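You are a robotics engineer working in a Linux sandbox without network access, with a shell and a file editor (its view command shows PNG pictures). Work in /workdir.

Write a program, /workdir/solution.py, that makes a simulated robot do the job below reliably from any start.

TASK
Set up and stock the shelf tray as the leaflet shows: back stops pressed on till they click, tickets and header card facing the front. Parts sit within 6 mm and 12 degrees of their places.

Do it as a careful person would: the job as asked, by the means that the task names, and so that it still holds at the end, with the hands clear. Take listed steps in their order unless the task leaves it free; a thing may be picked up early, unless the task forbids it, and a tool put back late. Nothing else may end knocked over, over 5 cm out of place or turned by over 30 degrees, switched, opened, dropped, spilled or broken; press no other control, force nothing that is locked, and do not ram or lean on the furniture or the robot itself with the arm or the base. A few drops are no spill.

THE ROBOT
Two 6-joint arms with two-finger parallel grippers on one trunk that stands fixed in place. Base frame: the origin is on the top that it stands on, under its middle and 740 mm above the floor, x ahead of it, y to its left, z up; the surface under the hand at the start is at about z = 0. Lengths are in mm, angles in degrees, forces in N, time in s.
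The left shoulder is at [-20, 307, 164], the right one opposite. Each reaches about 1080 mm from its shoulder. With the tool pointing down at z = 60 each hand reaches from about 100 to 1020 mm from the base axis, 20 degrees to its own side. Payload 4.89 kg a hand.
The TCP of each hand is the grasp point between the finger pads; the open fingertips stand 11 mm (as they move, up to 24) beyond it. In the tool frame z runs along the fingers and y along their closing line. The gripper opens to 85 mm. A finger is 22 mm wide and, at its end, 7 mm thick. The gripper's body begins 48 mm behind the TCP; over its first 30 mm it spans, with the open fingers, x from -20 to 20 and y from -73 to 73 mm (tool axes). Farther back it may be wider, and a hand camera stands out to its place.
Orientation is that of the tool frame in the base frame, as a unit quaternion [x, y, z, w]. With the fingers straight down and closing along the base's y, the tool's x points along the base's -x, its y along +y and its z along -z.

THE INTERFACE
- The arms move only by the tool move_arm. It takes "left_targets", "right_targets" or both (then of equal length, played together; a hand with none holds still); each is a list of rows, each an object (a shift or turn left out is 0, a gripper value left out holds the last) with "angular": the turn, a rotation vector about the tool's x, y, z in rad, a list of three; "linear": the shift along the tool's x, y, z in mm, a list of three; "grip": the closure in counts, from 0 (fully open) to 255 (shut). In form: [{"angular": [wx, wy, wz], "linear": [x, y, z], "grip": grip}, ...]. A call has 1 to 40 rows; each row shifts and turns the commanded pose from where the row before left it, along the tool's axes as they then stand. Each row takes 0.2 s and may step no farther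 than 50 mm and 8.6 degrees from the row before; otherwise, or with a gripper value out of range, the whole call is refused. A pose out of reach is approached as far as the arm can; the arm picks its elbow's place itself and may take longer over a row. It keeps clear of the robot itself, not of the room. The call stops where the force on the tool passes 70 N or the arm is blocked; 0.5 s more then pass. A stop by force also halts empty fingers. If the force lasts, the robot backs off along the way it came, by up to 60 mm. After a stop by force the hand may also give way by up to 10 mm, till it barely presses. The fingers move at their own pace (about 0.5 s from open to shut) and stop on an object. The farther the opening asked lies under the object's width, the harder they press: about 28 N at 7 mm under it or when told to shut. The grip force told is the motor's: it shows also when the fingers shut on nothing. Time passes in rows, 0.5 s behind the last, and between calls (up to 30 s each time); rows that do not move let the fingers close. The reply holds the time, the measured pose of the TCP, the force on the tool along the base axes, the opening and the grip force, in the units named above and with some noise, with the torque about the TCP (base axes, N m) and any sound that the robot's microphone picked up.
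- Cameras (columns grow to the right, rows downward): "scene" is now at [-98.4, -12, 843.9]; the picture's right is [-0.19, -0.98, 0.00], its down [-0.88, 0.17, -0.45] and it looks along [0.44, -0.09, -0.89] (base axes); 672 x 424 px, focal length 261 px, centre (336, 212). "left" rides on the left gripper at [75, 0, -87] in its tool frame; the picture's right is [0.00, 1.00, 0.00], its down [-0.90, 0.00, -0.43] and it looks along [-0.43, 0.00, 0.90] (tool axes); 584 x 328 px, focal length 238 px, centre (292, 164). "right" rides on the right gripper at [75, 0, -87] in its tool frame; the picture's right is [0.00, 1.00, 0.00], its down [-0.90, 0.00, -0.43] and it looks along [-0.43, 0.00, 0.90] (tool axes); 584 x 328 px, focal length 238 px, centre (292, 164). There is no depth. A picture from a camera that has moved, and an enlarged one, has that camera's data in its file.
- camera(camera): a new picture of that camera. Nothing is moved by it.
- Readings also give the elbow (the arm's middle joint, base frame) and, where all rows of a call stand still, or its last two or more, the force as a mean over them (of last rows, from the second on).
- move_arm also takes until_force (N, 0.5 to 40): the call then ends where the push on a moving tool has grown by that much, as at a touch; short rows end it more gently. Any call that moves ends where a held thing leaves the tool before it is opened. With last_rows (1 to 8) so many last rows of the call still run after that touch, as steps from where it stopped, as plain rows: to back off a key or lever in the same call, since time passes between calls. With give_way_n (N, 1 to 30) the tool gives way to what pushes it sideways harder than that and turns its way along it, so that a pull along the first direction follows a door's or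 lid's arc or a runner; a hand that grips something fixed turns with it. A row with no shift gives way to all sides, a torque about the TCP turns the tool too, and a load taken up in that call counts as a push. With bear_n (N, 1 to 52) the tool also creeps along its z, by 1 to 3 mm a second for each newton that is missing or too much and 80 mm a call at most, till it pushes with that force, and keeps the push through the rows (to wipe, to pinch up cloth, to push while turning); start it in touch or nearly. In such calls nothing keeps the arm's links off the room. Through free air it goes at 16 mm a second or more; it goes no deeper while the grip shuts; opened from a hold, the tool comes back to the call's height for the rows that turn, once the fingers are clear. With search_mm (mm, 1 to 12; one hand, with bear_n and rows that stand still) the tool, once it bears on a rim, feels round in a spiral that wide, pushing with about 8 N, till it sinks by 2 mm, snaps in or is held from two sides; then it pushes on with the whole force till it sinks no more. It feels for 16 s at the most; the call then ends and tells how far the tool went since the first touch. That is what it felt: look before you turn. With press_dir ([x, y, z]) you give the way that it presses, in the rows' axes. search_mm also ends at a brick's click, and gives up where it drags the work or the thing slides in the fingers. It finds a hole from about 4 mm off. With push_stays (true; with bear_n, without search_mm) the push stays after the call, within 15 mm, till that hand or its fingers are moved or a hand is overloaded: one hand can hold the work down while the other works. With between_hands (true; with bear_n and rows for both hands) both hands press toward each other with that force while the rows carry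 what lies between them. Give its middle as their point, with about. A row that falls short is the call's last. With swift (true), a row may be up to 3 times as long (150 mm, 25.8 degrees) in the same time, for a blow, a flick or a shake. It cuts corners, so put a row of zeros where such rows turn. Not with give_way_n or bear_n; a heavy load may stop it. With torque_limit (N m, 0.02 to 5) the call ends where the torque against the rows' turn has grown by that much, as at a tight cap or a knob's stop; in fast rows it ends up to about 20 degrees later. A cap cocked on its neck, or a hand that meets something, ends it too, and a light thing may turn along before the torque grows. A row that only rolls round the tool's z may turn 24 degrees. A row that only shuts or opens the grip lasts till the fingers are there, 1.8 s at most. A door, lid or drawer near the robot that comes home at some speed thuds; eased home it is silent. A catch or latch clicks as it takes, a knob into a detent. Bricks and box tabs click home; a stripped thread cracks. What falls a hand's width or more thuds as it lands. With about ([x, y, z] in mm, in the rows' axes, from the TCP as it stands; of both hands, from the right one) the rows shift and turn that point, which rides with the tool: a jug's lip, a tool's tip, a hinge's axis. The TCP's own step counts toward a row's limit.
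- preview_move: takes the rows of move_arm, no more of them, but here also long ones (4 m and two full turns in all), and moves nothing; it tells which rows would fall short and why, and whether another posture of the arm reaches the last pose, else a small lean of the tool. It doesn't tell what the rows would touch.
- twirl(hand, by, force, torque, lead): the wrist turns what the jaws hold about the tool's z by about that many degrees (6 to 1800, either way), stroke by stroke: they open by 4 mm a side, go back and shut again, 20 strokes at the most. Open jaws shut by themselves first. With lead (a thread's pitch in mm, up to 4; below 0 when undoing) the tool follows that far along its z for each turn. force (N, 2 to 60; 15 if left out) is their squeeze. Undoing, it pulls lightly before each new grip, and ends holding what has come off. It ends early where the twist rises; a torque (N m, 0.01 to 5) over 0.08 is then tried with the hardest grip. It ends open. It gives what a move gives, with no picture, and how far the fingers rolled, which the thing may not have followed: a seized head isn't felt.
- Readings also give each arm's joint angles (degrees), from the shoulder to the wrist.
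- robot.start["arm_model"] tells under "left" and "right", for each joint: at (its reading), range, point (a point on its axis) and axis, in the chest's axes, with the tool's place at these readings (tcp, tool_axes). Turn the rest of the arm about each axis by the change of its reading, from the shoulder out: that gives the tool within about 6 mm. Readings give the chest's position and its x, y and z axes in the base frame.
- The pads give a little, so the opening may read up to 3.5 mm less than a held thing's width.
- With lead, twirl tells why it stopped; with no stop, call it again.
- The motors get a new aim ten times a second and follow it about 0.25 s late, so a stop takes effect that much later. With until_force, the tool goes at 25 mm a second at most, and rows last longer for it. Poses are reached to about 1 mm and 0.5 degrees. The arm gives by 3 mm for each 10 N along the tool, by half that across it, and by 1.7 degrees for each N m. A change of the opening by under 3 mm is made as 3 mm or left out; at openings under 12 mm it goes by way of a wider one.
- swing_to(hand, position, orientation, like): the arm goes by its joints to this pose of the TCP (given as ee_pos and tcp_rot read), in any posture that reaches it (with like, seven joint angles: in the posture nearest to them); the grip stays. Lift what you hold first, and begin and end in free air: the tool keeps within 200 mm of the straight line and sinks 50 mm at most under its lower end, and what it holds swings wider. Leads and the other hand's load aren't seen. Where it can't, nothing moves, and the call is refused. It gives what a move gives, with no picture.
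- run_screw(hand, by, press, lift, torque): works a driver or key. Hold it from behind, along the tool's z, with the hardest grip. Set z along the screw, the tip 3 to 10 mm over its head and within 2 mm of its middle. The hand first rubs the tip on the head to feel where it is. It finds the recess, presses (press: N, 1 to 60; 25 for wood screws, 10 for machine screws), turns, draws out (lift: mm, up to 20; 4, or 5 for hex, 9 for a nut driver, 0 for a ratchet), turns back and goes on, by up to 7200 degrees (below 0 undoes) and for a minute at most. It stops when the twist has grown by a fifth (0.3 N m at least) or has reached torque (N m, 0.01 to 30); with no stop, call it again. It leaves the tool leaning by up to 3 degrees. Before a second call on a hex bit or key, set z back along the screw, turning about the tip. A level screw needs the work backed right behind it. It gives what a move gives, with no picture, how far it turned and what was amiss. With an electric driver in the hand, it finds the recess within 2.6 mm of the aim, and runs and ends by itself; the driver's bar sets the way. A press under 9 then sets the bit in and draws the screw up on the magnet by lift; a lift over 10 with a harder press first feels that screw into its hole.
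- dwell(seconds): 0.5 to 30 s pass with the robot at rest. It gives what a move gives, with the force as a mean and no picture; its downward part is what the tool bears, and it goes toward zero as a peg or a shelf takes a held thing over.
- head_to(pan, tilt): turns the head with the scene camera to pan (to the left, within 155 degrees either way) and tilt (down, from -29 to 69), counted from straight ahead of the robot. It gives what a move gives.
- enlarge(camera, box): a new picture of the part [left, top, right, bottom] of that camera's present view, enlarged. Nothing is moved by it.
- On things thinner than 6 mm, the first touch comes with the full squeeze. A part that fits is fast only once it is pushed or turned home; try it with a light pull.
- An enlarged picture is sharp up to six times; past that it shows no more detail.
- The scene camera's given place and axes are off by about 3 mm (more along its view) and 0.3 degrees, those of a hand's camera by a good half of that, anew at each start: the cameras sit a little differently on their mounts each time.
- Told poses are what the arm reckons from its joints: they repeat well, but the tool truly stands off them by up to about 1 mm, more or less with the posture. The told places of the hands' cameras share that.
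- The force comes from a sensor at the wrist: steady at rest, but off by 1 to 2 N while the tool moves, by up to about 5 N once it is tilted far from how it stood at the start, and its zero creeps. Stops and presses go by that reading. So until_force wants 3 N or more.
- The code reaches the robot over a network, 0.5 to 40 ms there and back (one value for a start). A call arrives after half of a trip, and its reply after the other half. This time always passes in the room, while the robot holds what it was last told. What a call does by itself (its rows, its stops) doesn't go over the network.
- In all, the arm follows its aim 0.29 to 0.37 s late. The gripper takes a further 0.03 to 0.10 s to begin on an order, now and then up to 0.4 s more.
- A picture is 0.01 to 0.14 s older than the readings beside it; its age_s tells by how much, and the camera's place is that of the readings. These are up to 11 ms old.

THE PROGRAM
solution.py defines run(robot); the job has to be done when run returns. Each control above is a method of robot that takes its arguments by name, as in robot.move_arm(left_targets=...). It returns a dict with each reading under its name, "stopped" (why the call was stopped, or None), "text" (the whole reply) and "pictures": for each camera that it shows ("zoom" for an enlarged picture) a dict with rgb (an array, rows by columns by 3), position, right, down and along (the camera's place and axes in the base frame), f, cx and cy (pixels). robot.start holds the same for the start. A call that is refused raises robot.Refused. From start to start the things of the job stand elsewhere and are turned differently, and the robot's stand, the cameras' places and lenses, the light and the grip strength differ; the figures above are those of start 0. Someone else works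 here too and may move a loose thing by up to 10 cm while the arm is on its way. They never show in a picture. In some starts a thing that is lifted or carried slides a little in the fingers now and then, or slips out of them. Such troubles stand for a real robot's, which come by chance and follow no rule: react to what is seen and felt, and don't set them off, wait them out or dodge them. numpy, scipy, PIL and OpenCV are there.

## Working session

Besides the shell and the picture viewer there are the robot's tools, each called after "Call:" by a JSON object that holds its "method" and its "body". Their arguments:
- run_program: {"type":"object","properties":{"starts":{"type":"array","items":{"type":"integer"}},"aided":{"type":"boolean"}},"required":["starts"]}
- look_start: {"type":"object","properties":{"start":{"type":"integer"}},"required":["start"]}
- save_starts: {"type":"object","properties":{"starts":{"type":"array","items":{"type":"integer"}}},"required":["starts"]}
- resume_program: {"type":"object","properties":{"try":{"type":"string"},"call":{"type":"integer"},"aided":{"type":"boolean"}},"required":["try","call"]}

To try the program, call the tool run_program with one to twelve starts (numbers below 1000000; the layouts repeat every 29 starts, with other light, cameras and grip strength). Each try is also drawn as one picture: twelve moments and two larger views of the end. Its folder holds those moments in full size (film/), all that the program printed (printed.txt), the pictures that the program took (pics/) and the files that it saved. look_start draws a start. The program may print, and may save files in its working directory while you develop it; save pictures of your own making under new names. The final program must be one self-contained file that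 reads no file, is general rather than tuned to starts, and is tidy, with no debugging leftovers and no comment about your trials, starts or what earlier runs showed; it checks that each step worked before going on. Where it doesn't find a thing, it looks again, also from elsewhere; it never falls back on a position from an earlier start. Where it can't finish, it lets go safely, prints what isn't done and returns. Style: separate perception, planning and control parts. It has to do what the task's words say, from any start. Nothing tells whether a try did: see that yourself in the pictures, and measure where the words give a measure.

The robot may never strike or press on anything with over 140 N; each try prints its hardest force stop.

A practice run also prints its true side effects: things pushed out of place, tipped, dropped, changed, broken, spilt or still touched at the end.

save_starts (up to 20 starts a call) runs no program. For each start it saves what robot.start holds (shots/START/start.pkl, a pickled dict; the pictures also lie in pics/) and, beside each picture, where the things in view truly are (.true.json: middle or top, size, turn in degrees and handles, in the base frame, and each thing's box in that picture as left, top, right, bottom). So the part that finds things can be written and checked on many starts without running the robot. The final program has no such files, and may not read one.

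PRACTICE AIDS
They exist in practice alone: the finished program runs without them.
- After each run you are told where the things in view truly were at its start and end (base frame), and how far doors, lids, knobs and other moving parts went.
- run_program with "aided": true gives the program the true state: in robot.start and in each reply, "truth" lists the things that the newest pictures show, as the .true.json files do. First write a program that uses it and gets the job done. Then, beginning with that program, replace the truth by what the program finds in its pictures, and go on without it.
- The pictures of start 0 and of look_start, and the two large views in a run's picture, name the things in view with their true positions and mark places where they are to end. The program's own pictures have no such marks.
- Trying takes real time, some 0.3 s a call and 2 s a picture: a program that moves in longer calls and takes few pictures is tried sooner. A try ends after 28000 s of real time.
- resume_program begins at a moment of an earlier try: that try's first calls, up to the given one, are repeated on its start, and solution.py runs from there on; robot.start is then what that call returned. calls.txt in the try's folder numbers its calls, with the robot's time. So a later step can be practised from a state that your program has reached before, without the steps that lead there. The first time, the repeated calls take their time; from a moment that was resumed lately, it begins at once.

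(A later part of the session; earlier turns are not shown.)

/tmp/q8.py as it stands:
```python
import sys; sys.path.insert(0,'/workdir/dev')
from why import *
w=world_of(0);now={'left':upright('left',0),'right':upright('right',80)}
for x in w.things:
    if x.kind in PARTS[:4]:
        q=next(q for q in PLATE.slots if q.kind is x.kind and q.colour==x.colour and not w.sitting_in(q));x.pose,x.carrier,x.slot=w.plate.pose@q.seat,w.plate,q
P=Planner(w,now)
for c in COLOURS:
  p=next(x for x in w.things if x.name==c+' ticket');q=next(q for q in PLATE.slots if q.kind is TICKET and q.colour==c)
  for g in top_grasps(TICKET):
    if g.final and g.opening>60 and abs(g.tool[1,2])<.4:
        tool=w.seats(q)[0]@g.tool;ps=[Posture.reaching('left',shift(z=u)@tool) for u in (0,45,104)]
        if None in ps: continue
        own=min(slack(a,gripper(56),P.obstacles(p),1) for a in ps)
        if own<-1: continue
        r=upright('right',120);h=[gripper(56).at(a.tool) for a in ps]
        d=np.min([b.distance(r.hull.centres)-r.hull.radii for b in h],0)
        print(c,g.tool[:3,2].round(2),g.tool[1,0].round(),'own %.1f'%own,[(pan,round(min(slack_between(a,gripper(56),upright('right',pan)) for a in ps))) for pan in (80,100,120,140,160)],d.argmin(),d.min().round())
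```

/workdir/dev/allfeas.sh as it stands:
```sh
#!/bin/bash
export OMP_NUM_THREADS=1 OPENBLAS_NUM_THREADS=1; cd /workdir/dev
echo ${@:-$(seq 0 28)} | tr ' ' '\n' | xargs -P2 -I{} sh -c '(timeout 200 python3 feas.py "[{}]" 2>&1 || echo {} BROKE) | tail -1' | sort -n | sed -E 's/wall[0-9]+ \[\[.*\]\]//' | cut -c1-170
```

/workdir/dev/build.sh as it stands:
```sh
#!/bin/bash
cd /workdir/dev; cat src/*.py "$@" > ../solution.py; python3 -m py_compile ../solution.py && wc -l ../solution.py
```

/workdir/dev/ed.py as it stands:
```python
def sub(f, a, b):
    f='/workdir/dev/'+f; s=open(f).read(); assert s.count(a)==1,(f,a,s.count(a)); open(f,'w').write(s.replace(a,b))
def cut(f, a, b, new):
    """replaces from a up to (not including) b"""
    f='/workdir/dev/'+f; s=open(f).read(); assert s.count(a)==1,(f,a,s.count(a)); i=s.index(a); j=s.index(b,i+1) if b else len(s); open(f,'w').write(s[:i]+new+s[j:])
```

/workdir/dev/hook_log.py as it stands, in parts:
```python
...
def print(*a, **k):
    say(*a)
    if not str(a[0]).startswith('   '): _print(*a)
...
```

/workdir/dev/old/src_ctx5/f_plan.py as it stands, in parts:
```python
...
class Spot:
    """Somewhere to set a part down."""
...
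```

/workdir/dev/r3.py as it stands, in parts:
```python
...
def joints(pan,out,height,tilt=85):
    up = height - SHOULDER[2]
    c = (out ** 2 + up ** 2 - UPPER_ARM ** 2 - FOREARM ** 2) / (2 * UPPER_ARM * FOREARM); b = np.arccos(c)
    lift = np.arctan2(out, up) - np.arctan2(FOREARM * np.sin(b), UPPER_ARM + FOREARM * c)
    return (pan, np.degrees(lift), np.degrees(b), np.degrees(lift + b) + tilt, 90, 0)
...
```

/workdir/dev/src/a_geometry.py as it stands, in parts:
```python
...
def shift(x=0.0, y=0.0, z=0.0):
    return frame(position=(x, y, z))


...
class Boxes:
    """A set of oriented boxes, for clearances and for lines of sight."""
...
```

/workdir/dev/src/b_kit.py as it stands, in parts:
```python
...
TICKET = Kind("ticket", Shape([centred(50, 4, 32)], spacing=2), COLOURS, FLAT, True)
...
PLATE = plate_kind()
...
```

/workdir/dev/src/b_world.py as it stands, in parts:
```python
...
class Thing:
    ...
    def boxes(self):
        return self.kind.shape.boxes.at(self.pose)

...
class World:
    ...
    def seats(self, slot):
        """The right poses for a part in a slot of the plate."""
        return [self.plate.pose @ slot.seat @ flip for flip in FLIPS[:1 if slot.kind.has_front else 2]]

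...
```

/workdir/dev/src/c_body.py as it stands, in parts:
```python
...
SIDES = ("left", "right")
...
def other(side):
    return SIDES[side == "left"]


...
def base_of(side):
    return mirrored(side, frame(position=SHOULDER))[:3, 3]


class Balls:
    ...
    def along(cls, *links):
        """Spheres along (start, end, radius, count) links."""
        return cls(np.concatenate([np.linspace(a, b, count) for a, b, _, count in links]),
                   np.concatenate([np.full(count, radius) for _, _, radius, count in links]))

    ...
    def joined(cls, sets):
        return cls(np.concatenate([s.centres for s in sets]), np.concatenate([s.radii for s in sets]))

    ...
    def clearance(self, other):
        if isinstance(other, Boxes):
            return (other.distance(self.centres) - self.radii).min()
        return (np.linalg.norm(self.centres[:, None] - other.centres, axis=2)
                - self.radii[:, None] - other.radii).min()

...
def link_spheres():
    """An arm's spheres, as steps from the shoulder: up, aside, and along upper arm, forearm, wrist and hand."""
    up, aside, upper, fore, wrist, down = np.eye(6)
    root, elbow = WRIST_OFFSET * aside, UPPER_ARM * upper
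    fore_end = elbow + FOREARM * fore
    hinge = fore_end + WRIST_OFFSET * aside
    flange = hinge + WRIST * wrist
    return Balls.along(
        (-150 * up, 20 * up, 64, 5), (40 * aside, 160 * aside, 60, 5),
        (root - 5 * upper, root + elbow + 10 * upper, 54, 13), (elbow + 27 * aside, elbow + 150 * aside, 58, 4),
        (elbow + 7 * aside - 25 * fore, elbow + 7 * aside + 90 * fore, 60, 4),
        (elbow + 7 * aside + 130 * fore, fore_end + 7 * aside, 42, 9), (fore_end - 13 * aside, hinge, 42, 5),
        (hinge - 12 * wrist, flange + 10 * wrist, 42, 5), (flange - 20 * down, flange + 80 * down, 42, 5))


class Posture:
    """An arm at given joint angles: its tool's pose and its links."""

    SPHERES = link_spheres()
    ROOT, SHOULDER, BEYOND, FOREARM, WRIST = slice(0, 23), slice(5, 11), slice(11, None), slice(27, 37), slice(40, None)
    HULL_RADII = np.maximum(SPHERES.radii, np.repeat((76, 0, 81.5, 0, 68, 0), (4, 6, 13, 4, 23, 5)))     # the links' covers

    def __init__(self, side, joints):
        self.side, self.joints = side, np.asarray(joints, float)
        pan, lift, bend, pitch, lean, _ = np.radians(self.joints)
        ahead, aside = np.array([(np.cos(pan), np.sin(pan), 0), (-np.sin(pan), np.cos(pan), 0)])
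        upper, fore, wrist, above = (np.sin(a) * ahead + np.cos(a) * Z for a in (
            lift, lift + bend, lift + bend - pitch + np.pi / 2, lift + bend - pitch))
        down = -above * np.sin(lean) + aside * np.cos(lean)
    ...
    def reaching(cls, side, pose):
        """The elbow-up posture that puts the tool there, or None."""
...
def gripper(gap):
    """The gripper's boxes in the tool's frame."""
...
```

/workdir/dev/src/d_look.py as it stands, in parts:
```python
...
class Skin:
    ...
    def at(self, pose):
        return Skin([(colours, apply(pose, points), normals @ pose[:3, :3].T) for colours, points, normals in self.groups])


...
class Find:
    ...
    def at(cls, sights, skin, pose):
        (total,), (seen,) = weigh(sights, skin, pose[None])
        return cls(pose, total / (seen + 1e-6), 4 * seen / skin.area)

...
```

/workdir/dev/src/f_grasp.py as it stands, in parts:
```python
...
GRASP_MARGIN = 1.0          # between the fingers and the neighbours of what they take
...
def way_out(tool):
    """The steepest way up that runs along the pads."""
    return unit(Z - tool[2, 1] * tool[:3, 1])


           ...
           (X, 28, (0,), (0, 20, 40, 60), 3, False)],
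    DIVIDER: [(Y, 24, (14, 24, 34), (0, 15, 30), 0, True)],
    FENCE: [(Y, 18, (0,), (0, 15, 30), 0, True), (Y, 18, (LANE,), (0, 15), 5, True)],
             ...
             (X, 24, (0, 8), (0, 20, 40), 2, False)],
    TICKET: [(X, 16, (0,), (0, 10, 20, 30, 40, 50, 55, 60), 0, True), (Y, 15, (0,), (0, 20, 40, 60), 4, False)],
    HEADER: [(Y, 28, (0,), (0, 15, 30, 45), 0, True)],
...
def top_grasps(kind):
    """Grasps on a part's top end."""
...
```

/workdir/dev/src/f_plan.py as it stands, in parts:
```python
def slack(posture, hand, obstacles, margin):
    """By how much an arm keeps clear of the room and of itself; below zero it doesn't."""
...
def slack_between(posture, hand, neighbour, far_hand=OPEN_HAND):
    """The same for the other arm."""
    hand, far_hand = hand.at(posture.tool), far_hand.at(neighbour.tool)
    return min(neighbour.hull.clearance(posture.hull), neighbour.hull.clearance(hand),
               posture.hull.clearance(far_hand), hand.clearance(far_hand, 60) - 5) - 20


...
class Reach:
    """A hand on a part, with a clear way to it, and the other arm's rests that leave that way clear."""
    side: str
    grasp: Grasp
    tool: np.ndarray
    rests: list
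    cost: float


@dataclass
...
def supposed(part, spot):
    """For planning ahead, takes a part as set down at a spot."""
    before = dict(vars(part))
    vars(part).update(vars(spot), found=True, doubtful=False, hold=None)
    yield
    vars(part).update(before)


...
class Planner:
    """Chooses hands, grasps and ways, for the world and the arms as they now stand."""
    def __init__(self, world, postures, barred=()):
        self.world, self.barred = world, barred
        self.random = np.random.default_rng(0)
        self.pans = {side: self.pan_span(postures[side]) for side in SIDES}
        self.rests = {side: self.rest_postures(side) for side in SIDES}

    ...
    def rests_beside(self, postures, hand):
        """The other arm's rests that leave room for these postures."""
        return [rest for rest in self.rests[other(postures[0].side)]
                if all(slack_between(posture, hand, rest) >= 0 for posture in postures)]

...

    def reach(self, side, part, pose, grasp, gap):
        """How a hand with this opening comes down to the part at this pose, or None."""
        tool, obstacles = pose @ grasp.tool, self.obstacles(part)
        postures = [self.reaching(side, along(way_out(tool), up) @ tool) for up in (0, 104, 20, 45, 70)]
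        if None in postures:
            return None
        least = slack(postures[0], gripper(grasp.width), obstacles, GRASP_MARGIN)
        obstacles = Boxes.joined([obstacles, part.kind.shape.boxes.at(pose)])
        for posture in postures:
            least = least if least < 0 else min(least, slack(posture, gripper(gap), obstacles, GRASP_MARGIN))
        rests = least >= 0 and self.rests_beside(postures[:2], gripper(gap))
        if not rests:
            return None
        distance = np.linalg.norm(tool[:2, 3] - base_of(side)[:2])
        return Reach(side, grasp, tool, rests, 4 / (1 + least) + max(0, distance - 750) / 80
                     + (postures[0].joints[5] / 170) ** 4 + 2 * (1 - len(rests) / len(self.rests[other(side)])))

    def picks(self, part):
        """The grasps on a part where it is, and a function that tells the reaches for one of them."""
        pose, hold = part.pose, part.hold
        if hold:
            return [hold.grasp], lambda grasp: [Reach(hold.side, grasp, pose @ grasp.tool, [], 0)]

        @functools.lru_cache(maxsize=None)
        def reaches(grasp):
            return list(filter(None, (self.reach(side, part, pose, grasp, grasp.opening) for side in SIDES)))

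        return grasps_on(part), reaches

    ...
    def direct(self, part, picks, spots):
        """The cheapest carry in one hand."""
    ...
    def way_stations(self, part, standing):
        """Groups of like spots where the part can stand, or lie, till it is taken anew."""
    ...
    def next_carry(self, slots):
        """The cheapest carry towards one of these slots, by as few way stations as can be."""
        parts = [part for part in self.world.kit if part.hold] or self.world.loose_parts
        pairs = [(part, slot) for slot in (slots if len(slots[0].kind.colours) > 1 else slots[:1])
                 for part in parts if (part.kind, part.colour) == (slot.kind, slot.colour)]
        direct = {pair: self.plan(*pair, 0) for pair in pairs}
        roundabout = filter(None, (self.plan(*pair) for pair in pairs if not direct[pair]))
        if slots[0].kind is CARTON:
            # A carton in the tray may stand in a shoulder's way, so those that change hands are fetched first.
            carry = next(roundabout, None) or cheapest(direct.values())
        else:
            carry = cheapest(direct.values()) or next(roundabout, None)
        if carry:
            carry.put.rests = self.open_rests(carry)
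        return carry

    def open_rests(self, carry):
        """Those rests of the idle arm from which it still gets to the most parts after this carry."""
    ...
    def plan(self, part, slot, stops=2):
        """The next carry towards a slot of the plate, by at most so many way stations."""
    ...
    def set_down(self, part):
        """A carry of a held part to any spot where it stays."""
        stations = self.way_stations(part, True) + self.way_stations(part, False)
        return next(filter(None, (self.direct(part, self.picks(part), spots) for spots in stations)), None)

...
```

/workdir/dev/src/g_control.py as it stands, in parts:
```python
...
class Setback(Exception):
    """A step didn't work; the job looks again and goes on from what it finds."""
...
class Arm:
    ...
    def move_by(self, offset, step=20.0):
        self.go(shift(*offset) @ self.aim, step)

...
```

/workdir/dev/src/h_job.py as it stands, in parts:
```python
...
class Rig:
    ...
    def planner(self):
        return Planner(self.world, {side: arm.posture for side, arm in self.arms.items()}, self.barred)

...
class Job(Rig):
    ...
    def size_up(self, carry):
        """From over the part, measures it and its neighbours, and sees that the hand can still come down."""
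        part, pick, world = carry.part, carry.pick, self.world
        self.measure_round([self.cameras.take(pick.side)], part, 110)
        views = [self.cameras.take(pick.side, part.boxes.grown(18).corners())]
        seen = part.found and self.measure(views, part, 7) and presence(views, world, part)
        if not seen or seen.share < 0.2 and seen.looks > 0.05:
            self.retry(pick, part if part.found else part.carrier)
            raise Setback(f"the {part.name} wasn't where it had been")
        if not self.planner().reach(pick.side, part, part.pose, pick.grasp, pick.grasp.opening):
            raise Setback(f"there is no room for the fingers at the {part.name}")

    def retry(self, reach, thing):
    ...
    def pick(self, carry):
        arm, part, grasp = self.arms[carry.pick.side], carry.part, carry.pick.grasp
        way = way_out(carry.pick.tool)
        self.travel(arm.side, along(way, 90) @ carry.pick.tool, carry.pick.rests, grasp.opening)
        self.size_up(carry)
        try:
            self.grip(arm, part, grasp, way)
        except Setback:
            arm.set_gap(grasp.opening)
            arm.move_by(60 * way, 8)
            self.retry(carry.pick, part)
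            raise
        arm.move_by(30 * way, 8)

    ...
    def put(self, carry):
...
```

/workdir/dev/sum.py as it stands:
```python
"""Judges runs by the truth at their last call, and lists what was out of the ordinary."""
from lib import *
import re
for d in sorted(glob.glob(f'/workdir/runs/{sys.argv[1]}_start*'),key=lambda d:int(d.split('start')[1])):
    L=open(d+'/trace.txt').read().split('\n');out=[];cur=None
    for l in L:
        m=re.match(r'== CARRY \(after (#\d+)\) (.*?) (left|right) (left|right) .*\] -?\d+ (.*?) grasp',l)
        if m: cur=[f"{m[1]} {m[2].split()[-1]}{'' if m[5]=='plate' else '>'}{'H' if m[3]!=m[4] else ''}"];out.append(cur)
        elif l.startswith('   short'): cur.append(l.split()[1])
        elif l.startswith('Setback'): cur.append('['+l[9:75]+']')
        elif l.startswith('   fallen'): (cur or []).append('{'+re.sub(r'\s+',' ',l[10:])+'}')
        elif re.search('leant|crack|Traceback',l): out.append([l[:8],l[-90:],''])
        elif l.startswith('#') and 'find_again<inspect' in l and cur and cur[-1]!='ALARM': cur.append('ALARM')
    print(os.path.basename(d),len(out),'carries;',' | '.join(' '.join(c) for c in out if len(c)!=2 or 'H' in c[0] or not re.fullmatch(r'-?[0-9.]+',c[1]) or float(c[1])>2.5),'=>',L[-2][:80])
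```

```bash
cd /workdir/dev; python3 - <<'E'
from ed import *
sub('src/c_body.py','(-150 * up, 20 * up, 64, 5)','(-150 * up, 20 * up, 62, 5)')
sub('src/c_body.py','(4, 6, 13, 4, 23, 5)','(3, 7, 13, 4, 23, 5)')
sub('src/f_plan.py','hand.clearance(far_hand, 60) - 5) - 20','hand.clearance(far_hand, 60) - 7) - 18')
sub('src/f_grasp.py','(14, 24, 34), (0, 15, 30), 0, True)','(14, 24, 34), (0, 15, 30, 45, 60), 0, True)')
sub('src/f_plan.py','''    tool: np.ndarray
    rests: list
    cost: float
''','''    tool: np.ndarray
    rests: list
    cost: float
    way: np.ndarray = None          # the direction that the hand comes from
''')
cut('src/f_plan.py','    def reach(self, side, part','    def picks(self','''    def reach(self, side, part, pose, grasp, gap, slanting=False):
        """How a hand with this opening comes down to the part at this pose, steeply or along its fingers, or None."""
        tool, obstacles = pose @ grasp.tool, self.obstacles(part)
        way = -tool[:3, 2] if slanting else way_out(tool)
        steps = [along(way, out) for out in (0, 104, 20, 45, 70)] + [shift(z=up) for up in (20, 40) if slanting]
        postures = [self.reaching(side, step @ tool) for step in steps]
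        if None in postures:
            return None
        least = slack(postures[0], gripper(grasp.width), obstacles, GRASP_MARGIN)
        obstacles = Boxes.joined([obstacles, part.kind.shape.boxes.at(pose)])
        for posture in postures:
            least = least if least < 0 else min(least, slack(posture, gripper(gap), obstacles, GRASP_MARGIN))
        rests = least >= 0 and self.rests_beside(postures[:2], gripper(gap))
        if not rests:
            return None
        distance = np.linalg.norm(tool[:2, 3] - base_of(side)[:2])
        return Reach(side, grasp, tool, rests, 4 / (1 + least) + max(0, distance - 750) / 80 + 3 * slanting
                     + (postures[0].joints[5] / 170) ** 4 + 2 * (1 - len(rests) / len(self.rests[other(side)])), way)

    def approach(self, side, part, grasp):
        """How an empty hand gets to a grasp on a part, or None."""
        reach = functools.partial(self.reach, side, part, part.pose, grasp, grasp.opening)
        may_slant = not grasp.low and (part.pose @ grasp.tool)[2, 2] > -0.8 and way_out(part.pose @ grasp.tool)[2] > 0.98
        return reach() or (reach(slanting=True) if may_slant else None)

''')
sub('src/f_plan.py','''(self.reach(side, part, pose, grasp, grasp.opening) for side in SIDES)''','''(self.approach(side, part, grasp) for side in SIDES)''')
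sub('src/f_plan.py','''        self.world, self.barred = world, barred
''','''        self.world, self.postures, self.barred = world, postures, barred
''')
sub('src/f_plan.py','''        if carry:
            carry.put.rests = self.open_rests(carry)
        return carry
''','''        carry = carry or self.make_room(pairs)
        if carry:
            carry.put.rests = self.open_rests(carry)
        return carry

    def make_room(self, pairs):
        """A carry that takes aside a part which keeps a hand or a shoulder from one of these parts and slots."""
        wanted = [part for part, _ in pairs]
        for part in self.world.loose_parts:
            if part not in wanted and not part.carrier and not any(other_part.hold for other_part in wanted):
                with supposed(part, Spot(shift(z=-1000))):
                    later = Planner(self.world, self.postures, self.barred)
                    helps = any(later.plan(*pair, 1) for pair in pairs)
                carry = helps and self.set_down(part)
                if carry:
                    return carry
        return None
''')
sub('src/f_plan.py','"""A carry of a held part to any spot where it stays."""','"""A carry of a part to any spot where it stays."""')
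sub('src/f_plan.py','''        stations = self.way_stations(part, True) + self.way_stations(part, False)
        return next(filter(None, (self.direct(part, self.picks(part), spots) for spots in stations)), None)''','''        picks, stations = self.picks(part), self.way_stations(part, True) + self.way_stations(part, False)
        return next(filter(None, (self.direct(part, picks, spots) for spots in stations)), None)''')
sub('src/h_job.py','''        if not self.planner().reach(pick.side, part, part.pose, pick.grasp, pick.grasp.opening):
            raise Setback(f"there is no room for the fingers at the {part.name}")
''','''        if not self.planner().approach(pick.side, part, pick.grasp):
            raise Setback(f"there is no room for the fingers at the {part.name}")
''')
sub('src/h_job.py','''        arm, part, grasp = self.arms[carry.pick.side], carry.part, carry.pick.grasp
        way = way_out(carry.pick.tool)
''','''        arm, part, grasp, way = self.arms[carry.pick.side], carry.part, carry.pick.grasp, carry.pick.way
''')
sub('src/h_job.py','arm.move_by(30 * way, 8)','arm.move_by(30 * way_out(arm.aim), 8)')
E
grep -n "pose, hold = part.pose" -A8 src/f_plan.py; ./allfeas.sh 0 10 16 27
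```

```text
152:        pose, hold = part.pose, part.hold
153-        if hold:
154-            return [hold.grasp], lambda grasp: [Reach(hold.side, grasp, pose @ grasp.tool, [], 0)]
155-
156-        @functools.lru_cache(maxsize=None)
157-        def reaches(grasp):
158-            return list(filter(None, (self.approach(side, part, grasp) for side in SIDES)))
159-
160-        return grasps_on(part), reaches
0  r2r3l12>r2 r3r3r3r2 l3 r5>r6>r3l4l4 l21>l6l17>l5FAIL(green ticket@[ 275. -451.]) l8 78s
10  l22>l12>l2l12>l2l12>l2 l3l2l8l10 l2 l8>l2l3r2 r3l4l5 r2 55s
16  l2r3l18>l2 l3l3l3l2 r2 l2r2r3 r2l4l5 r2 20s
27  l2l2l12>l2 l3l2l3l2 r2 r2r2r2 r3l4l24>r16 r2 39s
```

```bash
cd /workdir/dev; python3 /tmp/q8.py | grep green | head -4; cat >> /tmp/q8.py <<'E'
p=next(x for x in w.things if x.name=='green ticket');q=next(q for q in PLATE.slots if q.kind is TICKET and q.colour=='green')
for g in top_grasps(TICKET):
    if g.final:
        r=P.reach('left',p,w.seats(q)[0],g,g.release)
        if r: print('OK',g.tool[:3,2],g.tool[1,0],g.opening,bool(P.approach('left',p,g)))
E
python3 /tmp/q8.py | grep OK
```

```text
green [ 0.   -0.17 -0.98] 1.0 own -0.8 [(80, 16), (100, 16), (120, 16), (140, 16), (160, 16)] 2 34.0
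green [ 0.   -0.17 -0.98] -1.0 own -0.8 [(80, -21), (100, -21), (120, -21), (140, -21), (160, -21)] 3 -3.0
green [ 0.  0. -1.] 1.0 own 6.1 [(80, -4), (100, -4), (120, -4), (140, -4), (160, -4)] 2 14.0
green [ 0.  0. -1.] -1.0 own 6.1 [(80, -43), (100, -43), (120, -43), (140, -43), (160, -43)] 2 -25.0
```

```bash
cd /workdir/dev; python3 - <<'E'
from ed import *
sub('src/c_body.py','np.repeat((76, 0,','np.repeat((71, 0,')
sub('src/f_grasp.py','(0, 10, 20, 30, 40, 50, 55, 60), 0, True)','(0, 5, 10, 20, 30, 40, 50, 55, 60), 0, True)')
E
./allfeas.sh 0 16; ./build.sh hook_log.py; grep -n "== CARRY" ../runs/024_start27/trace.txt | tail -4 | cut -c1-200;  grep -A22 "== CARRY (after #607" ../runs/024_start27/trace.txt | tail -13| cut -c1-170
```

```text
0  r2r3l12>r2 r3r3r3r2 l3 r5>r6>r3l4l4 l21>l6l11>l6l16>l5 l8 34s
16  l2r3r17>l2 l3l3l3l2 r2 l2r2r3 r2l4l5 r2 23s
2394 ../solution.py
773:== CARRY (after #607) red ticket right right cost 14.8 from [121.  46.  28.] to [130.8  38.6  28. ] -158 plate grasp [  0. -10.  20.] [ 0.    0.77 -0.64] 50.0
886:== CARRY (after #692) red ticket right right cost 22.2 from [132.  39.  96.] to [ 209.2 -229.    24. ] 78 ticket holder grasp [  0. -10.  20.] [ 0.    0.77 -0.64] 50.0
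914:== CARRY (after #713) red ticket right right cost 12.7 from [ 210. -229.   24.] to [131.2  38.9  28. ] -158 plate grasp [  0. -10.  20.] [ 0.    0.77 -0.64] 50.0
956:== CARRY (after #745) red ticket right right cost 12.3 from [128.  49.  28.] to [130.8  38.8  28. ] -158 plate grasp [  0. -10.  20.] [ 0.    0.77 -0.64] 50.0
#616 t1454 r travel<put<carry_out [127.7, 47.8, 139.0] F[-0.5, 0.7, 0.3] T[-0.01, -0.04, 0.1] g49.9/19.2  
   fit measure<take_aim<put<carry_out plate [231.5 -13.5   0. ] -158.43 moved [-0.5 -0.1] -0.1 sup 0.69 336 [0.3  0.19 0.13]
#618 t1458 r feel<touch<touch<lower<put<carry_out [128.4, 47.2, 69.1] F[0.1, 0.3, 1.0] T[0.08, 0.03, 0.07] g49.9/18.1  
#619 t1462 r feel<touch<touch<lower<put<carry_out [127.9, 47.2, 56.7] F[0.2, 0.4, 2.0] T[0.09, 0.02, 0.06] g49.9/18.9 TOUCH16 
   short 8.2 [ 0.2 -0.2] [ 0.3 -0.1  0.3]
#620 t1463 r move_by<touch<touch<feel_slide<lower<put<carry_out [127.8, 47.2, 71.0] F[0.1, 0.2, 0.3] T[0.04, -0.01, 0.04] g49.9/18.5  
#621 t1464 r feel<touch<touch<feel_slide<lower<put<carry_out [126.6, 51.4, 66.5] F[0.3, 0.4, 0.9] T[0.07, 0.05, 0.04] g49.9/18.6  
#622 t1468 r feel<touch<touch<feel_slide<lower<put<carry_out [126.3, 51.5, 56.8] F[0.6, 0.6, 1.7] T[0.02, 0.07, 0.01] g49.9/19.1 TOUCH13 
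   short 0.3 [ 0.2 -0.5] [-0.2 -0.  -0.2]
#623 t1469 r move_by<touch<touch<lower<put<carry_out [126.3, 51.5, 63.9] F[0.5, 0.5, 0.2] T[-0.01, 0.03, 0.0] g49.9/19.1  
#624 t1470 r feel<touch<touch<lower<put<carry_out [128.7, 46.8, 60.3] F[0.3, 0.5, 0.8] T[0.04, 0.03, 0.04] g49.9/18.6  
#625 t1472 r feel<touch<touch<lower<put<carry_out [127.5, 47.3, 56.6] F[0.1, 0.8, 1.6] T[0.02, -0.04, 0.08] g49.9/18.2 TOUCH9 
   short 7.8 [ 0.4 -0.6] [-0.2  0.1  0.5]
```

Call:
{"method": "run_program", "body": {"starts": [0,27,10,8,12,15], "aided": true}}

```text
start 0: the program ran to its end; ended at 1396 s after 463 calls; force stops 0; side effects: none; picture: runs/028_start0/film.png
truly, at the start (base frame, mm): shelf tray plate middle [157.0, -218.0, 18.0], turned -24.0 degrees; lane divider middle [316.0, -29.0, 36.0], turned -3.0 degrees; lane divider middle [318.0, 5.0, 36.0], turned -3.0 degrees; lane divider middle [320.0, 39.0, 36.0], turned -3.0 degrees; lane divider middle [322.0, 73.0, 36.0], turned -3.0 degrees; front fence middle [492.0, -194.0, 26.0], turned -92.0 degrees; header card middle [484.0, -461.0, 73.0], turned -96.0 degrees; mini liner carton middle [652.0, -464.0, 44.0], turned -58.0 degrees; purple price ticket middle [244.0, -597.0, 24.0], turned -102.0 degrees; cotton swab carton middle [386.0, -596.0, 44.0], turned -171.0 degrees; green price ticket middle [274.0, -451.0, 24.0], turned -102.0 degrees; fabric plaster carton middle [391.0, -483.0, 44.0], turned 39.0 degrees; red price ticket middle [259.0, -524.0, 24.0], turned -102.0 degrees; back stop middle [212.0, 74.0, 36.0], turned -88.0 degrees; back stop middle [368.0, 233.0, 36.0], turned -69.0 degrees; back stop middle [480.0, 139.0, 8.0], turned 132.0 degrees
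truly, at the end (base frame, mm): shelf tray plate middle [157.0, -218.0, 18.0], turned -24.0 degrees; lane divider middle [58.0, -166.0, 40.0], turned 66.0 degrees; lane divider middle [126.0, -195.0, 40.0], turned 66.0 degrees; lane divider middle [194.0, -225.0, 40.0], turned 66.0 degrees; lane divider middle [261.0, -256.0, 40.0], turned 66.0 degrees; front fence middle [131.0, -275.0, 30.0], turned -24.0 degrees; header card middle [191.0, -143.0, 77.0], turned -24.0 degrees; mini liner carton middle [75.0, -219.0, 56.0], turned -24.0 degrees; purple price ticket middle [54.0, -268.0, 28.0], turned -24.0 degrees; cotton swab carton middle [143.0, -249.0, 56.0], turned 156.0 degrees; green price ticket middle [122.0, -297.0, 28.0], turned -24.0 degrees; fabric plaster carton middle [211.0, -277.0, 56.0], turned -24.0 degrees; red price ticket middle [189.0, -327.0, 28.0], turned -24.0 degrees; back stop middle [157.0, -218.0, 48.0], turned 156.0 degrees; back stop middle [89.0, -188.0, 48.0], turned -24.0 degrees; back stop middle [224.0, -248.0, 48.0], turned -24.0 degrees
The tray is set up and stocked.

start 27: the program ran to its end; ended at 1096 s after 371 calls; force stops 0; side effects: none; picture: runs/028_start27/film.png
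truly, at the start (base frame, mm): shelf tray plate middle [228.0, -12.0, 18.0], turned -156.0 degrees; lane divider middle [290.0, 215.0, 36.0], turned 0.0 degrees; lane divider middle [289.0, 249.0, 36.0], turned 0.0 degrees; lane divider middle [289.0, 283.0, 36.0], turned 0.0 degrees; lane divider middle [289.0, 317.0, 36.0], turned 0.0 degrees; front fence middle [459.0, -49.0, 26.0], turned -89.0 degrees; header card middle [483.0, -309.0, 73.0], turned -94.0 degrees; mini liner carton middle [332.0, -276.0, 44.0], turned 12.0 degrees; cotton swab carton middle [290.0, -433.0, 44.0], turned -123.0 degrees; green price ticket middle [212.0, -227.0, 24.0], turned -99.0 degrees; fabric plaster carton middle [583.0, -270.0, 44.0], turned -162.0 degrees; back stop middle [201.0, 376.0, 36.0], turned -102.0 degrees; back stop middle [286.0, 386.0, 36.0], turned -116.0 degrees; back stop middle [400.0, 351.0, 36.0], turned -104.0 degrees; shelf tray leaflet middle [637.0, 71.0, 133.0], turned -87.0 degrees; card holder middle [483.0, -309.0, 20.0], turned -94.0 degrees
truly, at the end (base frame, mm): shelf tray plate middle [228.0, -12.0, 18.0], turned -156.0 degrees; lane divider middle [130.0, -64.0, 40.0], turned -66.0 degrees; lane divider middle [197.0, -33.0, 40.0], turned -66.0 degrees; lane divider middle [332.0, 25.0, 40.0], turned -66.0 degrees; lane divider middle [265.0, -4.0, 40.0], turned -66.0 degrees; front fence middle [202.0, 46.0, 30.0], turned -156.0 degrees; header card middle [261.0, -87.0, 77.0], turned -156.0 degrees; mini liner carton middle [281.0, 50.0, 56.0], turned 24.0 degrees; purple price ticket middle [260.0, 97.0, 28.0], turned -156.0 degrees; cotton swab carton middle [214.0, 20.0, 56.0], turned -156.0 degrees; green price ticket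 middle [192.0, 67.0, 28.0], turned -156.0 degrees; fabric plaster carton middle [146.0, -10.0, 56.0], turned -156.0 degrees; red price ticket middle [124.0, 37.0, 28.0], turned -156.0 degrees; back stop middle [160.0, -42.0, 48.0], turned -156.0 degrees; back stop middle [295.0, 18.0, 48.0], turned -156.0 degrees; back stop middle [228.0, -12.0, 48.0], turned -156.0 degrees
The tray is set up and stocked.

start 10: the program ran to its end; ended at 757 s after 259 calls; force stops 0; side effects: none; picture: runs/028_start10/film.png
truly, at the start (base frame, mm): shelf tray plate middle [240.0, 16.0, 18.0], turned -3.0 degrees; lane divider middle [178.0, 183.0, 36.0], turned 21.0 degrees; lane divider middle [166.0, 215.0, 36.0], turned 21.0 degrees; lane divider middle [154.0, 247.0, 36.0], turned 21.0 degrees; lane divider middle [141.0, 278.0, 36.0], turned 21.0 degrees; front fence middle [434.0, -10.0, 26.0], turned -88.0 degrees; header card middle [435.0, -275.0, 73.0], turned -79.0 degrees; mini liner carton middle [28.0, -113.0, 44.0], turned -98.0 degrees; cotton swab carton middle [-3.0, -235.0, 44.0], turned -178.0 degrees; green price ticket middle [240.0, -193.0, 24.0], turned -102.0 degrees; fabric plaster carton middle [318.0, -264.0, 44.0], turned 23.0 degrees; red price ticket middle [224.0, -266.0, 24.0], turned -102.0 degrees; back stop middle [219.0, 386.0, 8.0], turned -179.0 degrees; back stop middle [391.0, 271.0, 8.0], turned 175.0 degrees; back stop middle [417.0, 365.0, 8.0], turned 169.0 degrees; ticket card box middle [673.0, -600.0, 38.0], turned -86.0 degrees
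truly, at the end (base frame, mm): shelf tray plate middle [240.0, 16.0, 18.0], turned -3.0 degrees; lane divider middle [203.0, 26.0, 40.0], turned -93.0 degrees; lane divider middle [129.0, 30.0, 40.0], turned -93.0 degrees; lane divider middle [279.0, 45.0, 53.0], turned 87.0 degrees; lane divider middle [351.0, 19.0, 40.0], turned -93.0 degrees; front fence middle [434.0, -10.0, 26.0], turned -88.0 degrees; header card middle [435.0, -275.0, 73.0], turned -79.0 degrees; mini liner carton middle [28.0, -113.0, 44.0], turned -98.0 degrees; purple price ticket middle [208.0, -340.0, 24.0], turned -102.0 degrees; cotton swab carton middle [-3.0, -235.0, 44.0], turned -178.0 degrees; green price ticket middle [240.0, -193.0, 24.0], turned -102.0 degrees; fabric plaster carton middle [318.0, -264.0, 44.0], turned 23.0 degrees; red price ticket middle [224.0, -266.0, 24.0], turned -102.0 degrees; back stop middle [240.0, 16.0, 48.0], turned 177.0 degrees; back stop middle [166.0, 20.0, 48.0], turned 177.0 degrees; back stop middle [314.0, 12.0, 48.0], turned 177.0 degrees
Setback: the divider slipped out of the fingers.
Setback: the divider wasn't where it had been.
Not in place: divider, fence, purple carton, green carton, red carton, purple ticket, green ticket, red ticket, header card

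start 8: the program ran to its end; ended at 1318 s after 463 calls; force stops 0; side effects: none; picture: runs/028_start8/film.png
truly, at the start (base frame, mm): shelf tray plate middle [267.0, 193.0, 18.0], turned -30.0 degrees; lane divider middle [418.0, 403.0, 36.0], turned 2.0 degrees; lane divider middle [416.0, 437.0, 36.0], turned 2.0 degrees; lane divider middle [415.0, 471.0, 36.0], turned 2.0 degrees; lane divider middle [413.0, 505.0, 36.0], turned 2.0 degrees; front fence middle [477.0, 164.0, 26.0], turned -86.0 degrees; header card middle [477.0, -136.0, 73.0], turned -80.0 degrees; mini liner carton middle [56.0, 104.0, 44.0], turned 90.0 degrees; purple price ticket middle [276.0, -171.0, 24.0], turned -76.0 degrees; cotton swab carton middle [102.0, -140.0, 44.0], turned 100.0 degrees; green price ticket middle [241.0, -25.0, 24.0], turned -76.0 degrees; fabric plaster carton middle [364.0, -28.0, 44.0], turned 17.0 degrees; red price ticket middle [259.0, -98.0, 24.0], turned -76.0 degrees; back stop middle [192.0, 551.0, 8.0], turned 29.0 degrees; back stop middle [306.0, 569.0, 36.0], turned -55.0 degrees; back stop middle [399.0, 601.0, 36.0], turned -64.0 degrees
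truly, at the end (base frame, mm): shelf tray plate middle [267.0, 193.0, 18.0], turned -30.0 degrees; lane divider middle [368.0, 145.0, 40.0], turned -120.0 degrees; lane divider middle [173.0, 252.0, 46.0], turned 60.0 degrees; lane divider middle [239.0, 218.0, 40.0], turned 60.0 degrees; lane divider middle [303.0, 181.0, 40.0], turned 60.0 degrees; front fence middle [235.0, 140.0, 30.0], turned -30.0 degrees; header card middle [308.0, 265.0, 77.0], turned -30.0 degrees; mini liner carton middle [188.0, 199.0, 56.0], turned 150.0 degrees; purple price ticket middle [160.0, 155.0, 28.0], turned -31.0 degrees; cotton swab carton middle [252.0, 165.0, 56.0], turned 150.0 degrees; green price ticket middle [224.0, 118.0, 28.0], turned -30.0 degrees; fabric plaster carton middle [314.0, 129.0, 56.0], turned -31.0 degrees; red price ticket middle [289.0, 81.0, 28.0], turned -30.0 degrees; back stop middle [331.0, 156.0, 48.0], turned 150.0 degrees; back stop middle [203.0, 230.0, 48.0], turned -30.0 degrees; back stop middle [267.0, 193.0, 48.0], turned -30.0 degrees
Setback: the divider slipped out of the fingers.
Setback: the red carton slipped out of the fingers.
The tray is set up and stocked.

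start 12: the program ran to its end; ended at 1531 s after 543 calls; force stops 0; side effects: none; picture: runs/028_start12/film.png
truly, at the start (base frame, mm): shelf tray plate middle [250.0, -204.0, 18.0], turned 118.0 degrees; lane divider middle [278.0, 18.0, 36.0], turned 6.0 degrees; lane divider middle [275.0, 52.0, 36.0], turned 6.0 degrees; lane divider middle [271.0, 85.0, 36.0], turned 6.0 degrees; lane divider middle [267.0, 119.0, 36.0], turned 6.0 degrees; front fence middle [457.0, -279.0, 26.0], turned -94.0 degrees; header card middle [571.0, -476.0, 73.0], turned -109.0 degrees; mini liner carton middle [421.0, -560.0, 44.0], turned -180.0 degrees; purple price ticket middle [278.0, -587.0, 24.0], turned -91.0 degrees; cotton swab carton middle [405.0, -653.0, 44.0], turned -131.0 degrees; fabric plaster carton middle [117.0, -601.0, 44.0], turned 125.0 degrees; red price ticket middle [279.0, -512.0, 24.0], turned -91.0 degrees; back stop middle [147.0, 71.0, 36.0], turned -130.0 degrees; back stop middle [259.0, 211.0, 36.0], turned -121.0 degrees; back stop middle [440.0, 125.0, 36.0], turned -45.0 degrees; shelf tray leaflet middle [659.0, -123.0, 133.0], turned -92.0 degrees
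truly, at the end (base frame, mm): shelf tray plate middle [250.0, -204.0, 18.0], turned 118.0 degrees; lane divider middle [295.0, -306.0, 40.0], turned 28.0 degrees; lane divider middle [261.0, -240.0, 40.0], turned 28.0 degrees; lane divider middle [226.0, -175.0, 40.0], turned 28.0 degrees; lane divider middle [190.0, -110.0, 40.0], turned 28.0 degrees; front fence middle [304.0, -175.0, 30.0], turned -62.0 degrees; header card middle [177.0, -244.0, 77.0], turned 118.0 degrees; mini liner carton middle [315.0, -254.0, 56.0], turned 119.0 degrees; purple price ticket middle [361.0, -229.0, 28.0], turned 118.0 degrees; cotton swab carton middle [279.0, -188.0, 56.0], turned -62.0 degrees; green price ticket middle [325.0, -163.0, 28.0], turned 118.0 degrees; fabric plaster carton middle [244.0, -123.0, 56.0], turned 118.0 degrees; red price ticket middle [290.0, -98.0, 28.0], turned 118.0 degrees; back stop middle [214.0, -139.0, 48.0], turned -62.0 degrees; back stop middle [250.0, -204.0, 48.0], turned -62.0 degrees; back stop middle [285.0, -269.0, 48.0], turned -62.0 degrees
Setback: the divider slipped out of the fingers.
Setback: the purple ticket slipped out of the fingers.
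The tray is set up and stocked.

start 15: the program ran to its end; ended at 2261 s after 918 calls; force stops 0; side effects: none; picture: runs/028_start15/film.png
truly, at the start (base frame, mm): shelf tray plate middle [275.0, -67.0, 18.0], turned 8.0 degrees; lane divider middle [226.0, 112.0, 36.0], turned 7.0 degrees; lane divider middle [222.0, 146.0, 36.0], turned 7.0 degrees; lane divider middle [217.0, 179.0, 36.0], turned 7.0 degrees; lane divider middle [213.0, 213.0, 36.0], turned 7.0 degrees; front fence middle [474.0, -28.0, 26.0], turned -84.0 degrees; header card middle [469.0, -381.0, 73.0], turned -81.0 degrees; mini liner carton middle [60.0, -216.0, 44.0], turned 163.0 degrees; cotton swab carton middle [618.0, -342.0, 44.0], turned -171.0 degrees; green price ticket middle [256.0, -286.0, 24.0], turned -92.0 degrees; fabric plaster carton middle [375.0, -342.0, 44.0], turned -91.0 degrees; back stop middle [347.0, 187.0, 36.0], turned -113.0 degrees; back stop middle [216.0, 293.0, 36.0], turned -76.0 degrees; back stop middle [342.0, 319.0, 8.0], turned 63.0 degrees; shelf tray leaflet middle [674.0, -33.0, 133.0], turned -94.0 degrees; fence holder middle [474.0, -28.0, 10.0], turned -84.0 degrees
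truly, at the end (base frame, mm): shelf tray plate middle [275.0, -67.0, 18.0], turned 8.0 degrees; lane divider middle [384.0, -43.0, 40.0], turned -82.0 degrees; lane divider middle [311.0, -53.0, 40.0], turned -82.0 degrees; lane divider middle [237.0, -64.0, 40.0], turned -82.0 degrees; lane divider middle [164.0, -74.0, 40.0], turned -82.0 degrees; front fence middle [284.0, -128.0, 30.0], turned 8.0 degrees; header card middle [424.0, -395.0, 88.0], turned -55.0 degrees; mini liner carton middle [207.0, -113.0, 56.0], turned -172.0 degrees; purple price ticket middle [213.0, -162.0, 28.0], turned 8.0 degrees; cotton swab carton middle [279.0, -100.0, 56.0], turned -172.0 degrees; green price ticket middle [287.0, -152.0, 28.0], turned 8.0 degrees; fabric plaster carton middle [354.0, -91.0, 56.0], turned -173.0 degrees; red price ticket middle [360.0, -142.0, 28.0], turned 8.0 degrees; back stop middle [201.0, -77.0, 48.0], turned -172.0 degrees; back stop middle [275.0, -67.0, 48.0], turned 8.0 degrees; back stop middle [348.0, -57.0, 48.0], turned 8.0 degrees
Setback: the fence slipped out of the fingers.
Setback: there is no room for the fingers at the red ticket.
Setback: the header card didn't go into its place.
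Not in place: header card
```

```bash
cd /workdir/dev; python3 sum.py 028 | cut -c1-1100; awk '/slipped/{f=1} f' ../runs/028_start10/trace.txt | grep -v "travel<look\|measure_round" | sed 's/<pick<carry_out//' | cut -c1-190 | head -24
```

```text
028_start0 22 carries; #183 fence -0.0 ALARM {fence 3 [ 129.8 -275.4 30. ] up [-0. -0. 1.] head -24 plate sup 0.42} => The tray is set up and stocked.
028_start8 19 carries; #121 divider [the divider slipped out of the fingers.] {divider 3 [393.9 323.3 2. ] up [ 0.29 -0.96 0. ] head -163 None sup 0.46} | #178 dividerH 13.5 1.6 11.3 10.2 11.3 11.3 11.8 -0.3 ALARM {divider 3 [172.8 261.2 37.7] up [-0.08 0.1 -0.99] head -123 None sup 0.23} | #268 fence 4.2 | #291 carton [the red carton slipped out of the fingers.] {red carton 3 [362.8 -26.2 44. ] up [0. 0. 1.] head -163 None sup 0.53} => The tray is set up and stocked.
028_start10 14 carries; #84 stop> 5.0 | #154 divider [the divider slipped out of the fingers.] {divider 3 [177.1 183.5 35.5] up [0. 0. 1.] head 21 divider holder sup 0.66} | #185 divider 45.3 44.7 0.1 | #192 t57 9, -0.2] T[-0.13, 0.1, -0.04] g4.0/39.6  the left upper arm leant on something, up to 17 N  | #202 divider -0.3 ALARM {divider 3 [278.7 45.2 54.2] up [-0.04 0.02 -1. ] head 88 None sup 0.18} | #232 divider {divider 4 [ 11.6 -222.4 73.2] up [-0.49 -0.39 0.78] head 110 None sup 0.01} [the divider wasn't where it had been.] => Not in place: divider, fence, purple carton, green carton, red carton, purple ti
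028_start12 19 carries; #118 divider 9.3 -0.2 -0.2 | #136 divider 4.8 | #148 divider [the divider slipped out of the fingers.] {divider 3 [265.1 118.7 35.5] up [ 0. -0. 1.] head 6 divider holder sup 0.62} | #193 fence 0.0 ALARM {fence 3 [ 303.9 -175.3 30. ] up [-0. -0. 1.] head 118 plate sup 0.40} | #293 ticket [the purple ticket slipped out of the fingers.] {purple ticket 3 [ 361.9 -451.7 2. ] up [ 0.39 -0.92 -0. ] head -157 None sup 0.54} | #351 ticket 8.5 -5.0 8.2 8.5 8.4 5.6 8.4 6.9 8.2 0.5 | #430 ticketH 0.3 | #468 card 22.5 -0.2 22.1 21.1 20.2 21.6 23.2 20.6 24.6 20.9 24.1 -0.4 24.3 20.3 0.3 => The tray is set up and stocked.
028_start15 30 carries; #85 stop 5.7 4.2 1.6 | #161 fence [the fence slipped out of the fingers.] {fence 3 [474.4 -28.1 26. ] up [-0. -0. 1.] head 96 fence holder sup 0.74} | #180 fence 0.1 ALARM {fence 3 [ 284.5 -128.8 30. ] up [ 0. -0. 1.] head -172 plate sup 0.39} | #249 carton 17.3 1.2 ALARM {purple carton 3 [ 202.4 -111. 55.4] up [0.02 0.1 0.99] head 6 None sup 0.25} ALARM {red carton 3 [349.5 -90.5 56.9] up [0.03 0.06 1. ] head -173 None sup 0.27} | #339 carton 12.0 12.0 -0.0 | #387 ticket [there is no room for the fingers at the red ticket.] | #406 ticket 2.0 ALARM {green ticket 3 [ 284.1 -152.2 29.1] up [-0.01 0.09 1. ] head 8 plate sup 0.32} ALARM {red ticket 3 [ 359.1 -140.5 28. ] up [-0. -0. 1.] head 8 plate sup 0.28} ALARM {red ticket 3 [ 358. -143. 23.5] up [ 0. -0.07 1. ] head 8 None sup 0.34} | #470 ticket 6.0 -3.7 8.1 0.1 | #493 ticket 8.2 0.6 7.7 7.5 -0.3 ALARM {green ticket 3 [ 283.5 -154. 38.2] up [ 0.01 -0.07 1. ] head 8 None sup 0.34} ALARM {purple ticket 3 [ 210.2 -165. 38. ] up [ 0.04 -0.03 1. ] head 9 None sup 0.28} ALARM {purple ticket 3 [ 210.1 -164.1 22.9] 
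028_start27 17 carries; #254 ticket 7.6 -0.1 0.2 => The tray is set up and stocked.
Setback: the divider slipped out of the fingers.
   search divider [314.  37.   2.] 3 0.00/0.00
   fallen divider 3 [177.1 183.5  35.5] up [0. 0. 1.] head 21 divider holder sup 0.66
== CARRY (after #173) divider left left cost 2.2 from [177. 183.  35.] to [203.   26.   39.5] -93 plate grasp [-14.   0.  28.] [ 0.  0. -1.] 4.0
#174 t525 l travel [164.4, 178.2, 152.3] F[0.0, -0.2, 0.5] T[0.02, 0.0, 0.0] g17.2/0.0  
   fit measure<size_up divider [177.1 183.3  35.5] 21.25 moved [-0.2  0.2] -0.1 sup 0.90 118 [0.44 0.2  0.17]
   presence size_up divider 0.93/0.02
#177 t530 l feel<grip [163.9, 178.2, 63.2] F[0.1, 0.3, 0.6] T[-0.04, 0.01, 0.01] g17.2/0.1  
#178 t531 l set_gap<take_hold<grip [163.8, 178.2, 63.2] F[0.3, 0.1, 0.6] T[-0.01, 0.04, 0.01] g4.0/39.7  
#179 t533 l move_by [163.8, 178.3, 93.3] F[0.4, 0.2, -0.6] T[-0.02, 0.07, -0.01] g4.0/39.6  
#180 t538 l travel<put<carry_out [204.0, 40.3, 157.3] F[0.3, 0.5, 0.2] T[-0.06, 0.06, 0.0] g4.0/40.1  
   fit measure<take_aim<put<carry_out plate [239.3  15.8   0. ] -2.93 moved [-0.2  0.2] -0.2 sup 0.76 941 [0.13 0.12 0.09]
#182 t542 l feel<touch<touch<lower<put<carry_out [203.3, 40.8, 91.2] F[0.1, 0.1, 1.0] T[0.0, 0.02, 0.0] g4.0/39.9  
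#183 t548 l feel<touch<touch<lower<put<carry_out [203.4, 40.5, 67.1] F[0.0, -0.2, 1.7] T[-0.06, 0.01, -0.01] g4.0/39.9 TOUCH26 
   short -0.1 [-0.1 -0. ] [ 0.2 -0.2  0.2]
#184 t549 l set_gap<let_go<put<carry_out [203.4, 40.5, 67.1] F[0.1, -0.2, 0.8] T[0.02, 0.02, -0.01] g14.1/0.0  
#185 t552 l move_by<put<carry_out [203.3, 40.8, 146.7] F[0.0, 0.1, 0.1] T[-0.01, 0.0, -0.01] g14.1/0.1  
== CARRY (after #185) divider left left cost 8.5 from [153. 247.  35.] to [276.6  22.3  39.5] 87 plate grasp [28.  0. 28.] [-0.26  0.   -0.97] 4.0
#186 t557 l travel [179.6, 256.7, 154.3] F[0.4, 0.3, 0.5] T[-0.02, 0.05, -0.01] g16.8/0.0  
   fit measure<size_up divider [153.2 247.1  35.5] 21.38 moved [ 0.1 -0.2] 0.1 sup 0.87 101 [0.52 0.25 0.22]
   presence size_up divider 0.86/0.03
#189 t562 l feel<grip [179.4, 257.8, 64.4] F[0.4, 0.7, 1.3] T[-0.07, 0.04, 0.01] g16.8/0.0  
#190 t563 l set_gap<take_hold<grip [179.4, 257.7, 64.4] F[0.1, 0.4, 1.2] T[-0.08, -0.02, 0.03] g4.0/39.1  
#191 t565 l move_by [179.2, 257.5, 93.6] F[0.1, 0.4, 0.1] T[-0.05, 0.02, -0.01] g4.0/39.9  
```

```bash
cd /workdir/dev; cat tt.py | head -12; t(){ awk -v a="#$2 " -v b="#$3 " 'index($0,a)==1{f=1} index($0,b)==1{f=0} f' ../runs/$1/trace.txt | sed -E 's/<(put|pick)<carry_out//; s/touch<touch/touch/' | cut -c1-${4:-150}; }; t 028_start10 192 203 170; python3 tt.py 028_start10 "lane divider" 186 225 | cut -c1-200 | tail -8
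```

```text
import sys,pickle,re
name,what,a,b=sys.argv[1],sys.argv[2],int(sys.argv[3]),int(sys.argv[4])
R=pickle.load(open(f'/workdir/runs/{name}/log.pkl','rb'));T={e['n']:e['truth'] for e in R['log']};on=False
for l in open(f'/workdir/runs/{name}/trace.txt'):
    m=re.match(r'#(\d+)',l)
    if m: on=a<=int(m[1])<=b
    if on:
        l=re.sub(r'<(carry_out|put|pick|touch)','',l.rstrip())
        ts=[t for t in T[int(m[1])] or [] if what in t['name']] if m else []
        if len(ts)>1:
            p=[float(x) for x in re.search(r'\[(.*?)\]',l)[1].split(',')];ts=[min(ts,key=lambda t:sum((u-v)**2 for u,v in zip(t['centre'],p)))]
        print(l[:200],*[f"| {[int(c) for c in t['centre']]} {t['yaw']:.0f}/{t['tilt']}" for t in ts])
#192 t570 l travel [277.4, 50.3, 158.5] F[0.7, 0.9, -0.2] T[-0.13, 0.1, -0.04] g4.0/39.6  the left upper arm leant on something, up to 17 N
   fit measure<take_aim plate [238.9  16.    0. ] -2.87 moved [-0.3  0.2] 0.1 sup 0.75 1024 [0.13 0.1  0.08]
#194 t573 l feel<touch<lower [278.1, 50.3, 113.7] F[1.0, -0.1, 1.6] T[-0.08, 0.08, -0.02] g4.0/40.0 TOUCH13 
   short 45.3 [-0.4 -0.1] [-0.1  0.1 -0.2]
#195 t575 l move_by<touch<feel_slide<lower [277.8, 50.2, 131.5] F[0.8, 0.2, -0.3] T[-0.03, 0.12, -0.04] g4.0/39.6  
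#196 t576 l feel<touch<feel_slide<lower [282.4, 50.4, 127.3] F[0.5, 0.3, 0.2] T[-0.02, 0.06, -0.03] g4.0/39.7  
#197 t578 l feel<touch<feel_slide<lower [283.4, 50.2, 125.1] F[0.5, -0.5, 2.1] T[-0.16, 0.07, -0.03] g4.0/40.1 TOUCH9 
   short 44.7 [-0.5 -1.1] [-0.1  0.6  0.2]
#198 t581 l move_by<touch<lower [282.2, 50.8, 164.6] F[0.7, 0.1, -0.5] T[-0.02, 0.1, -0.05] g4.0/39.4  
#199 t582 l feel<touch<lower [277.7, 50.3, 161.3] F[1.2, 0.5, 0.2] T[-0.03, 0.18, -0.06] g4.0/40.2  
#200 t589 l feel<touch<lower [278.6, 49.9, 113.2] F[0.7, -0.4, 2.4] T[-0.13, 0.1, -0.02] g4.0/39.3 TOUCH34 
   short 0.1 [-1.1 -0.9] [-0.1  0.3  0.2]
#201 t590 l set_gap<let_go [278.3, 50.1, 112.8] F[1.3, 0.5, 0.7] T[-0.05, 0.19, -0.06] g14.1/0.1  
#202 t593 l move_by [278.2, 49.7, 193.5] F[0.3, 0.7, -0.2] T[-0.1, 0.06, -0.05] g14.1/0.0  
== CARRY (after #202) divider left left cost 9.7 from [141. 279.  35.] to [350.5  18.6  39.5] -93 plate grasp [-28.   0.  24.] [ 0.87  0.   -0.5 ] 4.0
   fit inspect divider [128.4  29.7  39.5] -92.87 moved [ 0.6 -0.2] 0.2 sup 0.50 217 [0.3  0.62 0.44]
   fit inspect divider [274.8  25.9  39.5] 91.12 moved [3.5 2.3] 4.1 sup 0.22 279 [0.38 0.87 0.65]
#220 t645 l travel<look_from<look_at<look_round<find_again<inspect [312.5, 84.7, 219.7] F[0.3, -0.1, 0.2] T[0.01, 0.04, -0.02] g85.3/0.1 | [279, 45, 53] 87/14
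#222 t650 l travel<look_from<look_at<look_round<find_again<inspect [205.1, 21.4, 219.5] F[1.1, 0.2, 0.4] T[-0.02, 0.17, -0.02] g85.3/0.0 | [203, 26, 40] -93/0
#224 t655 l travel<look_from<look_at<look_round<find_again<inspect [312.4, -39.1, 220.2] F[-0.4, 0.3, 0.4] T[-0.05, -0.05, -0.01] g85.3/0.1 | [279, 45, 53] 87/14
   fit measure<measure_round<find_again<inspect plate [239.1  15.7   0. ] -2.9 moved [-0.3 -0.1] 0.0 sup 0.74 3663 [0.1  0.08 0.06]
   fit measure<measure_round<find_again<inspect fence holder [432.8  -9.6   0. ] 92.29 moved [-0.9 -1.6] -0.0 sup 0.37 637 [0.22 0.56 0.18]
   search divider [304.  70.   2.] 165 0.00/0.00
```

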